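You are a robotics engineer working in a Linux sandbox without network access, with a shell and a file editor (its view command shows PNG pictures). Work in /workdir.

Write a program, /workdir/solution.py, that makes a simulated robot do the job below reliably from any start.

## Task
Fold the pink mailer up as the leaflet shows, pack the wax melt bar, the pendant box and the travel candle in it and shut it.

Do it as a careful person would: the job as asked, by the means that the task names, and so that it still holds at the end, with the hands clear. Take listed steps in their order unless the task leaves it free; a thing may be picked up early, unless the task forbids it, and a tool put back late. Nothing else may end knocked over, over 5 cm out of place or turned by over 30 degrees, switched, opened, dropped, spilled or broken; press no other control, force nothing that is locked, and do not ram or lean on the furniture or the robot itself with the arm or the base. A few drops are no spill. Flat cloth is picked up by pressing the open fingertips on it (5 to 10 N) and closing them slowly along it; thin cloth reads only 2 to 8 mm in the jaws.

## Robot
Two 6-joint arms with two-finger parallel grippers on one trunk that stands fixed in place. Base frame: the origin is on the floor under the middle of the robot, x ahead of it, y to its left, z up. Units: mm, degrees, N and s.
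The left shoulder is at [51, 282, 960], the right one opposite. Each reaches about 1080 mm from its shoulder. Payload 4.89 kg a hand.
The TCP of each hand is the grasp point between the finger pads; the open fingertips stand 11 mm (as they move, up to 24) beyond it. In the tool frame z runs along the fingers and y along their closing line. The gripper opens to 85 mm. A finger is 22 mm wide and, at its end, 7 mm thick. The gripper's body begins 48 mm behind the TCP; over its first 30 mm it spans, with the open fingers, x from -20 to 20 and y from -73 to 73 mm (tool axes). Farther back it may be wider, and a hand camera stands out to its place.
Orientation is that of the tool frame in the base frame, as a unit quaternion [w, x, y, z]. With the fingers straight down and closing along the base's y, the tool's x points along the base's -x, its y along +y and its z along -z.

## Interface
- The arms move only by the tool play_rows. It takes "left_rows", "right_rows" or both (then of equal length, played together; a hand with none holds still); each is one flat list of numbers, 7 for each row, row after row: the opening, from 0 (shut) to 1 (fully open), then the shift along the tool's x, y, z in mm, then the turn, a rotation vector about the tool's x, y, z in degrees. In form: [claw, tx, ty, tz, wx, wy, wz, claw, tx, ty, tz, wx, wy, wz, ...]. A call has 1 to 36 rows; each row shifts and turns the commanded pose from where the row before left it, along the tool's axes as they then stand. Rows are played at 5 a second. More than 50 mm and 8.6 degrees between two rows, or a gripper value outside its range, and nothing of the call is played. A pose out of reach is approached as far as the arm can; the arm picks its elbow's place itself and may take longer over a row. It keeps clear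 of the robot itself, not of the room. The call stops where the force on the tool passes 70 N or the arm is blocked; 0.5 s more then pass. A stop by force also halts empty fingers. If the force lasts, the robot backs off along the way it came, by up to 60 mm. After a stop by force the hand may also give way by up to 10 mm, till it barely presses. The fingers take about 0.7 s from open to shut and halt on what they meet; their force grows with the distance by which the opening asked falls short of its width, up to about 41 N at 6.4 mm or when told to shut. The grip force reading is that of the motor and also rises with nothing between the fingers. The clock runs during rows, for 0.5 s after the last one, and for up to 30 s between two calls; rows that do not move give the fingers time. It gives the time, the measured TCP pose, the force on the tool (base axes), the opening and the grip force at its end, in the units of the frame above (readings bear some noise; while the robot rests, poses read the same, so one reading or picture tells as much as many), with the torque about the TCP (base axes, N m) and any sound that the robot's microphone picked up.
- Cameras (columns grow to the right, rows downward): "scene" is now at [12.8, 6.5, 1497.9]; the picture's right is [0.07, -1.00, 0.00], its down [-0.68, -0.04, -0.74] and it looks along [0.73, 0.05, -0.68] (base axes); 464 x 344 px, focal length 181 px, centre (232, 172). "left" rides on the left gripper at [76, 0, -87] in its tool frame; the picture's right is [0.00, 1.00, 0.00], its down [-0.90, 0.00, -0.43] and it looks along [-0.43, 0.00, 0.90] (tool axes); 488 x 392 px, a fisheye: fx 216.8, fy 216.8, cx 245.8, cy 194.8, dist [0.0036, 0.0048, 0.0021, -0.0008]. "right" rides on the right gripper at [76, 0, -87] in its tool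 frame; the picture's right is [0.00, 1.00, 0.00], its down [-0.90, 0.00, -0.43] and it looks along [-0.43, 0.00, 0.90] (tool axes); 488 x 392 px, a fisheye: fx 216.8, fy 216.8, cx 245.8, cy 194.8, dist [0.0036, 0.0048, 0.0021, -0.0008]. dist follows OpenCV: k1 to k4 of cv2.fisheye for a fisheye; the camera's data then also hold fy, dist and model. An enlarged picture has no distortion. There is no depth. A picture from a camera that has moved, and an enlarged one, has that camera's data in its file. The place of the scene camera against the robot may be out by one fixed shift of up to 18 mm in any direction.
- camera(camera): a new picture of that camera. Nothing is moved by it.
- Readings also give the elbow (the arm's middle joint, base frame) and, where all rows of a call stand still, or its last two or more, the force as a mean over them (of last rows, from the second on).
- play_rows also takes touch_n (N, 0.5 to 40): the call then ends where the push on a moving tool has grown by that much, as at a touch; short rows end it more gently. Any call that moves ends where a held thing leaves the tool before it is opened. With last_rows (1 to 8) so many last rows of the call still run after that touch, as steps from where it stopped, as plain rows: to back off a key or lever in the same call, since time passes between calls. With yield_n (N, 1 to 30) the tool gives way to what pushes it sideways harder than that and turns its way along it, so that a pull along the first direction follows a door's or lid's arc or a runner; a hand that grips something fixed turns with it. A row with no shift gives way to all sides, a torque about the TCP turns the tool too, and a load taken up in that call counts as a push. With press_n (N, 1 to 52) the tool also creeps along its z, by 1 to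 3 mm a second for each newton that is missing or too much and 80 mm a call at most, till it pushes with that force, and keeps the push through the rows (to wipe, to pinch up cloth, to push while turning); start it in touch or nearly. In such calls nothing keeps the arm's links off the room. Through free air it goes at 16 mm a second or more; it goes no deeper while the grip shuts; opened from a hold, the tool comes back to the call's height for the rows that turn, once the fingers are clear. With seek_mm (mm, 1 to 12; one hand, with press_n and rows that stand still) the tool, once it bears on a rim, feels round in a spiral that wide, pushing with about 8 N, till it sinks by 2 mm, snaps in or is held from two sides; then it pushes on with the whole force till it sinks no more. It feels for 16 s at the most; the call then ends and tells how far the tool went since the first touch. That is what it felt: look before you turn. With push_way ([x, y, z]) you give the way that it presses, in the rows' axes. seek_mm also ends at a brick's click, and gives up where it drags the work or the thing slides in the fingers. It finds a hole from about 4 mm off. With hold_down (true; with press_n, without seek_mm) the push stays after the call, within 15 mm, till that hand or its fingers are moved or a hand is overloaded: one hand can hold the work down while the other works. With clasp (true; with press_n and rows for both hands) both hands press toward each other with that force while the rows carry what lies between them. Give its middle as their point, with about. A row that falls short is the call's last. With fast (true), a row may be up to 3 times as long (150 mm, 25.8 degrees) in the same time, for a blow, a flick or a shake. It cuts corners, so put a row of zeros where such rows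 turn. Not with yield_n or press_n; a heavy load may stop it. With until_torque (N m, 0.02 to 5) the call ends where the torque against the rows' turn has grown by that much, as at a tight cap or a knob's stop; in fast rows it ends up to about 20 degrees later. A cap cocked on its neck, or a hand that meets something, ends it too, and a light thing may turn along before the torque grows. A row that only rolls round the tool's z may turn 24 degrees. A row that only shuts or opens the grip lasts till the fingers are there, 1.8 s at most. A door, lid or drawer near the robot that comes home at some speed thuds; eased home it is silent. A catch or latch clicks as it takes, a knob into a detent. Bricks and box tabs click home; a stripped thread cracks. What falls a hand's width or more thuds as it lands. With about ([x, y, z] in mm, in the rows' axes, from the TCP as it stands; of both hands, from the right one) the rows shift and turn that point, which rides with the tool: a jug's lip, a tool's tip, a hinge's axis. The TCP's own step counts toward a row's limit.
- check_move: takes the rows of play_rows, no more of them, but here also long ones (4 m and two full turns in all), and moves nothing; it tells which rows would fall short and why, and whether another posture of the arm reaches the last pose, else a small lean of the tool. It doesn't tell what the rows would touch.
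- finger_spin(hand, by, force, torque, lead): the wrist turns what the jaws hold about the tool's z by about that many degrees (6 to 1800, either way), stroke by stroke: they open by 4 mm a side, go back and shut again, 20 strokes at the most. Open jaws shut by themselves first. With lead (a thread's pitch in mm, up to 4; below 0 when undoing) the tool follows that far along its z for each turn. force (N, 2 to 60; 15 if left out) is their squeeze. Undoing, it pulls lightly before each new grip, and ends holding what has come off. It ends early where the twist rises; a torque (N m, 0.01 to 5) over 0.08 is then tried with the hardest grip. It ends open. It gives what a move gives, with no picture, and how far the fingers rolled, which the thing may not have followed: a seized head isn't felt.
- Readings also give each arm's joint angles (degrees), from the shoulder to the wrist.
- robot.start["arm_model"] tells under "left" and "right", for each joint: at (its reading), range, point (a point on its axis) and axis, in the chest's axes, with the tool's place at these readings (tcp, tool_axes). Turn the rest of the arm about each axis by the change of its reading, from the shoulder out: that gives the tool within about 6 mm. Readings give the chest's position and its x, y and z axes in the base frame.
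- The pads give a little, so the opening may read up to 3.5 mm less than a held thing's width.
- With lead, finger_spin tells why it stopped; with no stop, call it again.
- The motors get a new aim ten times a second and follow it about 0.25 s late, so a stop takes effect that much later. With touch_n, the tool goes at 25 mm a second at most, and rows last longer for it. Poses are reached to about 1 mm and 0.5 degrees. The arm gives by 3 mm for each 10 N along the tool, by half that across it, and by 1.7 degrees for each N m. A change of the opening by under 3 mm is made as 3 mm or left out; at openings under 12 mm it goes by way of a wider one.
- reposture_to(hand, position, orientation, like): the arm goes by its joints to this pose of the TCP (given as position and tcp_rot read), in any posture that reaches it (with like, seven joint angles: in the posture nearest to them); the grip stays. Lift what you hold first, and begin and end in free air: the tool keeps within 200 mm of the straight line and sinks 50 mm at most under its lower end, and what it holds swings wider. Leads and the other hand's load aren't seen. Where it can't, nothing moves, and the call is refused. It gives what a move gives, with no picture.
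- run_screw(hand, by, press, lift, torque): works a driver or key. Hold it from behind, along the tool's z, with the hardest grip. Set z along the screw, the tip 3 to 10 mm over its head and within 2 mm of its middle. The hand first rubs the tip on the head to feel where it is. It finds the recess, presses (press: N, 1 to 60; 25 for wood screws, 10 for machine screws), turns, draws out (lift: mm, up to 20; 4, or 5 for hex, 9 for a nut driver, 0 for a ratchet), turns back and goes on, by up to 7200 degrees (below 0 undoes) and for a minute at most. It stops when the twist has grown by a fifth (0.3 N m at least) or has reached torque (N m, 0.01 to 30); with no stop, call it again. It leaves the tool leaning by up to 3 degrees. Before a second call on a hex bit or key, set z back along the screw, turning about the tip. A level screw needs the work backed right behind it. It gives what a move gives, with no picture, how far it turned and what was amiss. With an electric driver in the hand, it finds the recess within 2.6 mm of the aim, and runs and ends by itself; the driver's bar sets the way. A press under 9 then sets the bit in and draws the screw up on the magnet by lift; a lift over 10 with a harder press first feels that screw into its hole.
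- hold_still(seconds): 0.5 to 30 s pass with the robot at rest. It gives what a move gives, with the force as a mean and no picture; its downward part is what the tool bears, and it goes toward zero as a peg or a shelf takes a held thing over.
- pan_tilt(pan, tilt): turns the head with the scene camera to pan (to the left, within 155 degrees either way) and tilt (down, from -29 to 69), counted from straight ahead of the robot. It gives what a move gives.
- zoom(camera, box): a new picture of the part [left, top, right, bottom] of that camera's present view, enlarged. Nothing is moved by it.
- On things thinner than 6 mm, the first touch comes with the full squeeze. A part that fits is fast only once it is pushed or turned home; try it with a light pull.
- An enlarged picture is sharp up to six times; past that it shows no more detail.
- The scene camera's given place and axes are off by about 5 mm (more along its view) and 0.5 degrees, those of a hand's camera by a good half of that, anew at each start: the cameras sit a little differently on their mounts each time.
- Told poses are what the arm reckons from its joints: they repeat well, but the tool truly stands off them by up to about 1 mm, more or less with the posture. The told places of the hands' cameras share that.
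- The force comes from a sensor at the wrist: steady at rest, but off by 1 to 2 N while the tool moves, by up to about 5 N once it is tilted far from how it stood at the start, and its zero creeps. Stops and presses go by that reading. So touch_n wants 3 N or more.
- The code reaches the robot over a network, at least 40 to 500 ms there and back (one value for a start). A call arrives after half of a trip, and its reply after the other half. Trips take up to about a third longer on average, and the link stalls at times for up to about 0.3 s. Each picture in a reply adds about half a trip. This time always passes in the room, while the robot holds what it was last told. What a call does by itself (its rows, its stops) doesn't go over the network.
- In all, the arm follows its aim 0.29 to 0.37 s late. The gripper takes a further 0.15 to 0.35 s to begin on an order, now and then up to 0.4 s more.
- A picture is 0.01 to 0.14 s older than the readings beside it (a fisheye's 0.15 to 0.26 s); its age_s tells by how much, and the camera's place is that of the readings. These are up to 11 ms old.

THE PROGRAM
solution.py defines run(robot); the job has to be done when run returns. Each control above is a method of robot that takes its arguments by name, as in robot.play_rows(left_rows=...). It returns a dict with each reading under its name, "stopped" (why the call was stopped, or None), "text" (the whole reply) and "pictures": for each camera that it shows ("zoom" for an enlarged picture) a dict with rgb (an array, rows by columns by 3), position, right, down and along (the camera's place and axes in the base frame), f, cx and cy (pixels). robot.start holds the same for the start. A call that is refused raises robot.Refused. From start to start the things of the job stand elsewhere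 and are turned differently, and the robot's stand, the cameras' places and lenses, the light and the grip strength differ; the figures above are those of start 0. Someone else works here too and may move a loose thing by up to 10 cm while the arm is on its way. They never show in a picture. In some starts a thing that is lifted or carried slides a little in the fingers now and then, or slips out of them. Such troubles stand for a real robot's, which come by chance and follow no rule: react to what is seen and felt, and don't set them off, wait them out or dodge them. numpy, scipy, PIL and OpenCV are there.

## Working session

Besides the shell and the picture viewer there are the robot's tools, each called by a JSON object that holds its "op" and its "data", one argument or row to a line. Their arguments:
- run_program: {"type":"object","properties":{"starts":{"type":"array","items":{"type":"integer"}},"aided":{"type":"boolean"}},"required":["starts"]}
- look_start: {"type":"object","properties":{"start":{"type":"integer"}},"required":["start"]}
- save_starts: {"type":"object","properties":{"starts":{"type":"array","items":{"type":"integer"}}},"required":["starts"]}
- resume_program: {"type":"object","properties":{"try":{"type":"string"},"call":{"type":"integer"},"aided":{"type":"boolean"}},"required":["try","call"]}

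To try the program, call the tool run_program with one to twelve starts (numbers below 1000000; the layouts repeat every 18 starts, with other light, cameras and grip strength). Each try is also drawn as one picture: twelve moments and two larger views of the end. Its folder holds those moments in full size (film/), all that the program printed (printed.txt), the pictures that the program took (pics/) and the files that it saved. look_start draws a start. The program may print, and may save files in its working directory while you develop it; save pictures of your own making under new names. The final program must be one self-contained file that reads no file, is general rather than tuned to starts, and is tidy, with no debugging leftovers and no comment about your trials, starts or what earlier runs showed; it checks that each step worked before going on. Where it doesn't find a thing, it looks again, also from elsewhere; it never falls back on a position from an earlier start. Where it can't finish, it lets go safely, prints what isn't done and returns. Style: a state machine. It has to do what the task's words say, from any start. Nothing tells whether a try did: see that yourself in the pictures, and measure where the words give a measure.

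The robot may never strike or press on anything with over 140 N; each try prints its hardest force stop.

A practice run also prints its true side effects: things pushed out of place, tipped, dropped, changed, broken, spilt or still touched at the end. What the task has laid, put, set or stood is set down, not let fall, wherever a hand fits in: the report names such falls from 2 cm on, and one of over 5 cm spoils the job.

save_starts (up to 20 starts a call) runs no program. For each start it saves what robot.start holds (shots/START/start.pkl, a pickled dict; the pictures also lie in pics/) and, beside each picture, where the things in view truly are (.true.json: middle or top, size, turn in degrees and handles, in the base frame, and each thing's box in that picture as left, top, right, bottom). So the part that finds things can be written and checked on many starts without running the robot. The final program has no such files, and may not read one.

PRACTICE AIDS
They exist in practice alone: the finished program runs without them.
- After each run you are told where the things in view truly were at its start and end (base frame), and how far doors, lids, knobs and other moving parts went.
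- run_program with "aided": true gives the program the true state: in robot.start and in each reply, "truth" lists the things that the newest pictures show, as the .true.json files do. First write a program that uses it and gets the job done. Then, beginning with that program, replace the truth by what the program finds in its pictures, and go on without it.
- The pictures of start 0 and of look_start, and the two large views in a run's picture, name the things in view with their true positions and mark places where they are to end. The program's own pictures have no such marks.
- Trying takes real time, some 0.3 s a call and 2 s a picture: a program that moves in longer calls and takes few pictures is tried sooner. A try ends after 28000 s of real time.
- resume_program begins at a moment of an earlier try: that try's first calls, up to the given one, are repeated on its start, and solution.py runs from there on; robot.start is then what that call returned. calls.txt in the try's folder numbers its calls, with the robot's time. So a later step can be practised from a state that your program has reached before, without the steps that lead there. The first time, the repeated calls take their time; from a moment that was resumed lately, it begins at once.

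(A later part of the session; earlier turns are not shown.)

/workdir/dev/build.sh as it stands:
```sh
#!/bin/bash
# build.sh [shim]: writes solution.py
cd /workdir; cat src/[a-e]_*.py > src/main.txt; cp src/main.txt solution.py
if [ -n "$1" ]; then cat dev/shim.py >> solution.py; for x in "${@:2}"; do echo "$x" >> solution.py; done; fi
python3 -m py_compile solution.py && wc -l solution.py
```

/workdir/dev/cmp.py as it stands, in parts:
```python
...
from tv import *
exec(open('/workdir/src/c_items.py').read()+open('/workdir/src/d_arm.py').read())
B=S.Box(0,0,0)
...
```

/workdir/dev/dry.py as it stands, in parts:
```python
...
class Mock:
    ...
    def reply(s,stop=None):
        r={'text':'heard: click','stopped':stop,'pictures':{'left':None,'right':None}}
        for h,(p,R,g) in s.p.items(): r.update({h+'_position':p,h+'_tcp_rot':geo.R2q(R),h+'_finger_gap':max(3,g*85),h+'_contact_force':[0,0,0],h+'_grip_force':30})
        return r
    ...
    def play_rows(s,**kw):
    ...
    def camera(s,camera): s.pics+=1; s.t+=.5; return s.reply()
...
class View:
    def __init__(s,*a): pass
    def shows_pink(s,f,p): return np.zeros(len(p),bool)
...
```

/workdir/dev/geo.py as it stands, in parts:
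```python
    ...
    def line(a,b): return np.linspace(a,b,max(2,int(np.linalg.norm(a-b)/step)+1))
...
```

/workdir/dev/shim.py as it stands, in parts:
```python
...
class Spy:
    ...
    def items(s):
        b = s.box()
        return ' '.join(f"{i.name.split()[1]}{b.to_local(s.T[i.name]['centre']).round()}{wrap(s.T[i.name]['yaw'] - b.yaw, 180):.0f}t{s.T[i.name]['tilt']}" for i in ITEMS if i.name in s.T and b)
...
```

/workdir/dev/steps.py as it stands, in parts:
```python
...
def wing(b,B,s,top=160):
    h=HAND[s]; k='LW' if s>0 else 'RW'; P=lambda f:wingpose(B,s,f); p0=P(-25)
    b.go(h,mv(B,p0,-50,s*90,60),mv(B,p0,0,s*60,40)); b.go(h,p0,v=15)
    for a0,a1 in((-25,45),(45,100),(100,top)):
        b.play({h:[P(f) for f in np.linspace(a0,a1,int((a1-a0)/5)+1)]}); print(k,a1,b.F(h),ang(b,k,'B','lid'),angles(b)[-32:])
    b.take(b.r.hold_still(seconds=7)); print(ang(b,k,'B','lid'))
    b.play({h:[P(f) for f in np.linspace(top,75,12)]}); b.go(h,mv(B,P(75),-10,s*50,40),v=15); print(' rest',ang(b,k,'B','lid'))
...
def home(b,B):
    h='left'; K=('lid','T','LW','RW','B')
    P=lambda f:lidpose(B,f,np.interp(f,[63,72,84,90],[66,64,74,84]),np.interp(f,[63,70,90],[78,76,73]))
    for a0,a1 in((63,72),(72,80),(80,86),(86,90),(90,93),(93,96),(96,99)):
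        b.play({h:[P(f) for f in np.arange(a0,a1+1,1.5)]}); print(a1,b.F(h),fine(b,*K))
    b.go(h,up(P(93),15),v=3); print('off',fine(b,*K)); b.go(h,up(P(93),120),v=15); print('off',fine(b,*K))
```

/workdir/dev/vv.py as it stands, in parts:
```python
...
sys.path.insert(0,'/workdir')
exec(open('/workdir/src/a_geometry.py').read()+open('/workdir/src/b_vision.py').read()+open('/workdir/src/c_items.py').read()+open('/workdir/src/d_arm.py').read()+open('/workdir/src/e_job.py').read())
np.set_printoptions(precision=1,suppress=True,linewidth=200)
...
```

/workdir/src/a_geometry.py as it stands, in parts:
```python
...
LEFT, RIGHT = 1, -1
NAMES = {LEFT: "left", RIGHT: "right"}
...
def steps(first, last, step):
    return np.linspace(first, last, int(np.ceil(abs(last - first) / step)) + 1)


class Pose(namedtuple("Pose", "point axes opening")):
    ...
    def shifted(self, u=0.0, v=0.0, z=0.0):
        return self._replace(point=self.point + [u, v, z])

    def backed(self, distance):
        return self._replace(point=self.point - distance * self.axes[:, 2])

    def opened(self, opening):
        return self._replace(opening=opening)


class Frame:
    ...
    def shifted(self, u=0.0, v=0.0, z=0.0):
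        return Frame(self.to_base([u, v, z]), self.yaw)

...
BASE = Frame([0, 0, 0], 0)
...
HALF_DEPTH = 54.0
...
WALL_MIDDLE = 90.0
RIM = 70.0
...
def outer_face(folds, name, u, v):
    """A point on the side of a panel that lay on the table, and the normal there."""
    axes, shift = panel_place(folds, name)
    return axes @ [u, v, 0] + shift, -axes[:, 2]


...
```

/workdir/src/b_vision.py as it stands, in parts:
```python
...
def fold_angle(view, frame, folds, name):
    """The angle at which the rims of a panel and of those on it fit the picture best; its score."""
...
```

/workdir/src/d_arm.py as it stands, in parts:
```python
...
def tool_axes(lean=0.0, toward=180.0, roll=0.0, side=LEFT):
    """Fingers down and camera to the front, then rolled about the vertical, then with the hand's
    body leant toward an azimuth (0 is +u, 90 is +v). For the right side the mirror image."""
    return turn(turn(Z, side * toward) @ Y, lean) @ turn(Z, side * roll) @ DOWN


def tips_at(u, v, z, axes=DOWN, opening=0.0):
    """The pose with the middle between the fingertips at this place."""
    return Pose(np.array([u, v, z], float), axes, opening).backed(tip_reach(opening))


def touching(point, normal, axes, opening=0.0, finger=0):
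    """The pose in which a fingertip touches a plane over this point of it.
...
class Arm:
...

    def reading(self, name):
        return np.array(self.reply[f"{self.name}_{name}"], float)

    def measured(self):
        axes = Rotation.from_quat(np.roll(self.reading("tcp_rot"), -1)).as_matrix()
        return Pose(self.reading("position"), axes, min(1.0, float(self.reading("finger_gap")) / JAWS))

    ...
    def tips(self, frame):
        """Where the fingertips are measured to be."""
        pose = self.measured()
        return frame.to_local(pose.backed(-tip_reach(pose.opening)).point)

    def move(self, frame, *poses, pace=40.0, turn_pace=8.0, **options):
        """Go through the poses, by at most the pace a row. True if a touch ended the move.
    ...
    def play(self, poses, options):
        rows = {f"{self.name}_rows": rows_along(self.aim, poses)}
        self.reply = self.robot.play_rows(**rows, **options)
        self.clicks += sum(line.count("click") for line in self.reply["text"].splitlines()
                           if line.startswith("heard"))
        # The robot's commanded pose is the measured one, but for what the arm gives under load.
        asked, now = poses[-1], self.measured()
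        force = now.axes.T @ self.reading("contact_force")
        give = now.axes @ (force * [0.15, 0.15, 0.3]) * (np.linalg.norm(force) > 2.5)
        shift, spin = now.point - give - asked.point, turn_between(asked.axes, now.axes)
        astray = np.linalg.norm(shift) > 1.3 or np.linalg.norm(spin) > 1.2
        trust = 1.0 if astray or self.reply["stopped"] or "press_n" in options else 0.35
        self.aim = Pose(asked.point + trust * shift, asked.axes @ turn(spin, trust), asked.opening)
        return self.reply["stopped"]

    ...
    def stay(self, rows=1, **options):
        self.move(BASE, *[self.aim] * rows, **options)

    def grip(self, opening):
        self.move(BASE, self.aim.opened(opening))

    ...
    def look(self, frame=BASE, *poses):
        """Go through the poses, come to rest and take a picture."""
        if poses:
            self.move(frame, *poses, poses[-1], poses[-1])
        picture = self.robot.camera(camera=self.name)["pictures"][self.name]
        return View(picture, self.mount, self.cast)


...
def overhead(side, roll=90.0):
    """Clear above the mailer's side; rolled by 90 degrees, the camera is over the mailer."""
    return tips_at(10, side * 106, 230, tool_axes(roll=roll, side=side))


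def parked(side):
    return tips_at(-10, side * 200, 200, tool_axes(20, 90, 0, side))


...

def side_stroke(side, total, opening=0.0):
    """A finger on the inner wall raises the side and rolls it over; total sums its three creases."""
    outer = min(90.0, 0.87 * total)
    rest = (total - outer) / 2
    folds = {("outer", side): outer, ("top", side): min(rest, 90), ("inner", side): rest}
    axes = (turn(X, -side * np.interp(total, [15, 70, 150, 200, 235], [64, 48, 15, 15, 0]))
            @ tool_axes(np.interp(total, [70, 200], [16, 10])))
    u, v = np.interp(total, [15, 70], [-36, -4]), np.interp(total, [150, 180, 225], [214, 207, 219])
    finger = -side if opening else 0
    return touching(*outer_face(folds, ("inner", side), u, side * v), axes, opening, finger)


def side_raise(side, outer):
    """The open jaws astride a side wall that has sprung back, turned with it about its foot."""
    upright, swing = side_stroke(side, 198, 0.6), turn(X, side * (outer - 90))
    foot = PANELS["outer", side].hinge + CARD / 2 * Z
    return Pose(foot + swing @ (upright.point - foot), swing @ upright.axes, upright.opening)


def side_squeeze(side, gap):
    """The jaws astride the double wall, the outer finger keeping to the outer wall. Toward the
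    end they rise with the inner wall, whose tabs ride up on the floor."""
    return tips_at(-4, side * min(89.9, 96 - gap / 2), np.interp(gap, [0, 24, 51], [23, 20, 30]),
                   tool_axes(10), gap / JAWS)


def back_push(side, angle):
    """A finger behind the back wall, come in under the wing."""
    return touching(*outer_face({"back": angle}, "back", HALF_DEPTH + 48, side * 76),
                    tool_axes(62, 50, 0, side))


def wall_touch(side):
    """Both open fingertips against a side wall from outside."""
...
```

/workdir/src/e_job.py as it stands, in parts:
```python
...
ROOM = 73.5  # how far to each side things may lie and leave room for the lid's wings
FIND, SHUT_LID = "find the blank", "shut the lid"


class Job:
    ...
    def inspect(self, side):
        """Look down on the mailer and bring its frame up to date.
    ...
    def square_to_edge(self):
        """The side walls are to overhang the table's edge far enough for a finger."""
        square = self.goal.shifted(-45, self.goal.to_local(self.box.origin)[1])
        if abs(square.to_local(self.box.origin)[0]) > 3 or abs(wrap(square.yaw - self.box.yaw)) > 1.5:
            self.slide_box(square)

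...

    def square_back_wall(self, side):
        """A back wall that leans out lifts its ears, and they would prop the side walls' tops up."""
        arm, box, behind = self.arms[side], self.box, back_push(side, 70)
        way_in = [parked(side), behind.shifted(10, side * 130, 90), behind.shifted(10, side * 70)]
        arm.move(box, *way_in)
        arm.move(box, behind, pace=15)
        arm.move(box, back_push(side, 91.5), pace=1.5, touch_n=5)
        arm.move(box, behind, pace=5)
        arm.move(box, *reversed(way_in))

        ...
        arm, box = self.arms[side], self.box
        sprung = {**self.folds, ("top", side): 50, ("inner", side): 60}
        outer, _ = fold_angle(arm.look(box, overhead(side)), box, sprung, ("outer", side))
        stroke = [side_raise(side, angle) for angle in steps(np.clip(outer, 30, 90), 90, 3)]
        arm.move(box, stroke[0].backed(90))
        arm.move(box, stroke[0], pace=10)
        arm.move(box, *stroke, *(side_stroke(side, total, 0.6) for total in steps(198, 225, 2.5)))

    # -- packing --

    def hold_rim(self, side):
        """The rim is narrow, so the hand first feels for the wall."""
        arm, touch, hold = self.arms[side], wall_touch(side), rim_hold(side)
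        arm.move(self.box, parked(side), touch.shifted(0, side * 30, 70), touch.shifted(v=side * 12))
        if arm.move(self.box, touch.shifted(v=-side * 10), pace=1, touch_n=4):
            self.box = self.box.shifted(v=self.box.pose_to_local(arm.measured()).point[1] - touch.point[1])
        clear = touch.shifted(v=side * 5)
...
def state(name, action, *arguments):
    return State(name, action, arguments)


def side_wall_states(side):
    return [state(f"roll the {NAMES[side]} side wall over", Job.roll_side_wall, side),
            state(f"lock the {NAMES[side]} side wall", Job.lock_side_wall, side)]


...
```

```bash
cd /workdir; python3 - <<'EOF'
p='src/e_job.py'; s=open(p).read()
a=s.index('    def square_back_wall'); b=s.index('    # -- packing --')
s=s[:a]+'''    def square_back_wall(self):
        """A back wall that leans out lifts its ears, and they would prop the side walls' tops up."""
        right, box, behind = self.right, self.box, back_push(70)
        way_in = [parked(RIGHT), behind.shifted(10, -130, 90), behind.shifted(10, -70)]
        right.move(box, *way_in)
        right.move(box, behind, pace=15)
        right.move(box, back_push(91.5), pace=1.5, touch_n=5)
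        right.move(box, behind, pace=5)
        right.move(box, *reversed(way_in))

    def roll_side_wall(self, side):
        self.square_to_edge()
        if side == RIGHT:  # once locked, this wall keeps the back wall square for the other
            self.square_back_wall()
        return self.roll_again(side) if ("outer", side) in self.folds else self.roll_from_flat(side)

    def roll_from_flat(self, side):
        """The finger comes up from under the overhang, passes over the ears and goes down inside."""
        arm, box = self.arms[side], self.box
        arm.clicks = 0
        under = side_stroke(side, 0).shifted(z=-16)
        arm.move(box, parked(side), under.shifted(-25, side * 70, 120), under.shifted(-25, side * 50))
        arm.move(box, under, pace=12)
        arm.move(box, *(side_stroke(side, total) for total in steps(0, 140, 4)),
                 *(side_stroke(side, 140, opening) for opening in steps(0, 0.6, 0.05)))
        arm.move(box, *(side_stroke(side, total, 0.6) for total in steps(140, 225, 2.5)))
        lies_flat = arm.look().shows_pink(box, [(-35, side * v, 0) for v in steps(170, 220, 10)]).all()
        if lies_flat:
            arm.move(BASE, arm.aim.shifted(z=120), pace=15)
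            self.inspect(side)
        return not lies_flat

    def roll_again(self, side):
        """The jaws go astride a side wall that did not lock, however far it has sprung back."""
        arm, box = self.arms[side], self.box
        outer, _ = fold_angle(arm.look(box, overhead(side)), box, self.folds, ("outer", side))
        stroke = [side_raise(side, angle) for angle in steps(np.clip(outer, 30, 90), 90, 3)]
        arm.move(box, stroke[0].backed(90))
        arm.move(box, stroke[0], pace=10)
        arm.move(box, *stroke, *(side_stroke(side, total, 0.6) for total in steps(198, 225, 2.5)))
        return True

    def lock_side_wall(self, side):
        """A hard squeeze brings the tabs over their slots, a push on the top clicks them home."""
        arm, box = self.arms[side], self.box
        arm.move(box, *(side_squeeze(side, gap) for gap in (47, 43, 39, 35, 31, 28, 28)), pace=10)
        arm.move(box, *(side_squeeze(side, gap) for gap in (22, 16, 0, 0, 0, 0, 0)))
        for wiggle in (0, 4, -4, 4, -4):  # frees tabs that stick on the floor
            arm.move(box, *[side_squeeze(side, 0).shifted(wiggle, 0, abs(wiggle))] * 2)
            if arm.reading("finger_gap") < 12:
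                # The jaws feel where the wall is. Both arms give way to a push between them.
                felt = arm.tips(box)[1] + 0.3 * arm.reading("contact_force") @ box.axes[:, 1]
                box = self.box = box.shifted(v=felt - side * WALL_MIDDLE)
                arm.stay(4, press_n=8)  # so that the tabs sink in as the grip slackens
                break
        arm.grip(0.3)
        over_wall = tips_at(0, side * WALL_MIDDLE, RIM + 6, tool_axes(10))
        arm.move(box, over_wall.shifted(z=16).opened(0.3), pace=15)
        arm.move(box, over_wall.shifted(z=14), over_wall, pace=5)
        arm.stay(6, press_n=22)
        arm.move(BASE, arm.measured().shifted(z=35).opened(0), pace=15)
        if not arm.clicks:
            self.folds.update({(name, side): 55 for name in SIDE_PANELS})
            return ROLL[side]
        self.folds.update({(name, side): 90 for name in SIDE_PANELS})
        self.inspect(side)
        return True

'''+s[b:]
s=s.replace('''FIND, SHUT_LID = "find the blank", "shut the lid"
''','''SIDE_PANELS = ("outer", "top", "inner")
FIND, SHUT_LID = "find the blank", "shut the lid"
ROLL = {side: f"roll the {name} side wall over" for side, name in NAMES.items()}
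''')
s=s.replace('state(f"roll the {NAMES[side]} side wall over", Job.roll_side_wall, side)','state(ROLL[side], Job.roll_side_wall, side)')
open(p,'w').write(s)
p='src/d_arm.py'; s=open(p).read()
s=s.replace('''def back_push(side, angle):
    """A finger behind the back wall, come in under the wing."""
    return touching(*outer_face({"back": angle}, "back", HALF_DEPTH + 48, side * 76),
                    tool_axes(62, 50, 0, side))


''','')
s=s.replace('''def side_stroke(side, total, opening=0.0):''','''def back_push(angle):
    """The right finger behind the back wall, come in under the wing."""
    return touching(*outer_face({"back": angle}, "back", HALF_DEPTH + 48, -76), tool_axes(62, -50))


def side_stroke(side, total, opening=0.0):''')
s=s.replace('''        self.reply = self.robot.play_rows(**rows, **options)
        self.clicks += sum(line.count("click") for line in self.reply["text"].splitlines()
                           if line.startswith("heard"))
''','''        self.reply = self.listen(self.robot.play_rows(**rows, **options))
''')
s=s.replace('''    def reading(self, name):''','''    def listen(self, reply):
        """Count the clicks heard during a call; gives the reply on."""
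        self.clicks += sum(line.count("click") for line in reply["text"].splitlines()
                           if line.startswith("heard"))
        return reply

    def reading(self, name):''')
s=s.replace('''picture = self.robot.camera(camera=self.name)["pictures"]''','''picture = self.listen(self.robot.camera(camera=self.name))["pictures"]''')
open(p,'w').write(s)
EOF
dev/build.sh; cp dev/dry.py /tmp/dry3.py; sed -i 's/^    def __init__(s,\*a): pass/    def __init__(s,*a): pass\n    def colour_cast(s): return 1/' /tmp/dry3.py; cp /tmp/dry3.py dev/dry.py
python3 - <<'EOF'
exec(open('/workdir/src/main.txt').read())
print(np.allclose(tool_axes(62,-50),tool_axes(62,50,0,RIGHT)))
EOF
for k in 0 3 5 8 10 13 15 16; do python3 dev/dry.py $k | grep -A2 -E 'roll|lock|layout' | grep -E 'roll|lock|layout|short|jump'; done 2>&1 | cut -c1-120
```

```text
1453 solution.py
True
layout 0 time 768.6000000000001 calls 237 pics 40 wrist y [-453.  725.]
roll the right side wall over True 333 
     right jump 17.2 call 84 [549. -60. 838.] [  2.  43. 128. 208.  32.  33.]
layout 3 time 769.8000000000003 calls 237 pics 40 wrist y [-399.  786.]
roll the right side wall over True 333 
     right jump 17.2 call 84 [549. -60. 838.] [  2.  43. 128. 208.  32.  33.]
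layout 5 time 768.2000000000002 calls 237 pics 40 wrist y [-399.  786.]
roll the right side wall over True 332 
     right jump 17.2 call 84 [549. -60. 838.] [  2.  43. 128. 208.  32.  33.]
layout 8 time 766.6000000000001 calls 237 pics 40 wrist y [-399.  786.]
roll the right side wall over True 335 
     right jump 17.2 call 84 [549. -60. 838.] [  2.  43. 128. 208.  32.  33.]
layout 10 time 771.2000000000003 calls 237 pics 40 wrist y [-399.  786.]
roll the right side wall over True 332 
     right jump 17.2 call 84 [549. -60. 838.] [  2.  43. 128. 208.  32.  33.]
layout 13 time 764.0000000000002 calls 237 pics 40 wrist y [-399.  786.]
layout 15 time 769.0000000000002 calls 237 pics 40 wrist y [-445.  734.]
roll the right side wall over True 333 
     right jump 17.2 call 84 [549. -60. 838.] [  2.  43. 128. 208.  32.  33.]
layout 16 time 764.6000000000003 calls 237 pics 40 wrist y [-399.  786.]
```

```bash
cd /workdir; ls; wc -l solution.py src/*.py
```

```text
__pycache__
dev
pics
runs
shots
solution.py
solution_050.py
solution_055.py
src
src_040
src_041
src_043
src_047
src_050
src_055
start0
view
  1453 solution.py
   178 src/a_geometry.py
   237 src/b_vision.py
    33 src/c_items.py
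   318 src/d_arm.py
   687 src/e_job.py
  2906 total
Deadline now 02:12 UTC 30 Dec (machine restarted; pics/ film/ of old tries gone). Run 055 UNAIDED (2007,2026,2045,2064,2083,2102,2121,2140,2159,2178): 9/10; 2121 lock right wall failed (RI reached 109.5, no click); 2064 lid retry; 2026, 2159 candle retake
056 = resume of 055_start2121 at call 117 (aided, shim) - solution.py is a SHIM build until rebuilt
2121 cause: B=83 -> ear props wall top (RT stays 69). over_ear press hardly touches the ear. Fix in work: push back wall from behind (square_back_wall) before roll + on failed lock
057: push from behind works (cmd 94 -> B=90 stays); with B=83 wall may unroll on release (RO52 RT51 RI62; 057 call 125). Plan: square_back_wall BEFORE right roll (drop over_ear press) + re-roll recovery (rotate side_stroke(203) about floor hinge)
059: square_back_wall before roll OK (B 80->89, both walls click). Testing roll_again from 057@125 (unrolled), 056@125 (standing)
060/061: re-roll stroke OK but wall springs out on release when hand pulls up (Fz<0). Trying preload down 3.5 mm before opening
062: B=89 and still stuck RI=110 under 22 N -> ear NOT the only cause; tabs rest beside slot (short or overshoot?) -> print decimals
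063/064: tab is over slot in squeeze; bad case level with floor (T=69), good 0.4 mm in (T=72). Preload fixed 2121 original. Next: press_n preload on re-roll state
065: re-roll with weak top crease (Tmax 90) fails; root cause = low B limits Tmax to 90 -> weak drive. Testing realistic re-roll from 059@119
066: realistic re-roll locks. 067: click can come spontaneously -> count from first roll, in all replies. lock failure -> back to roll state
```

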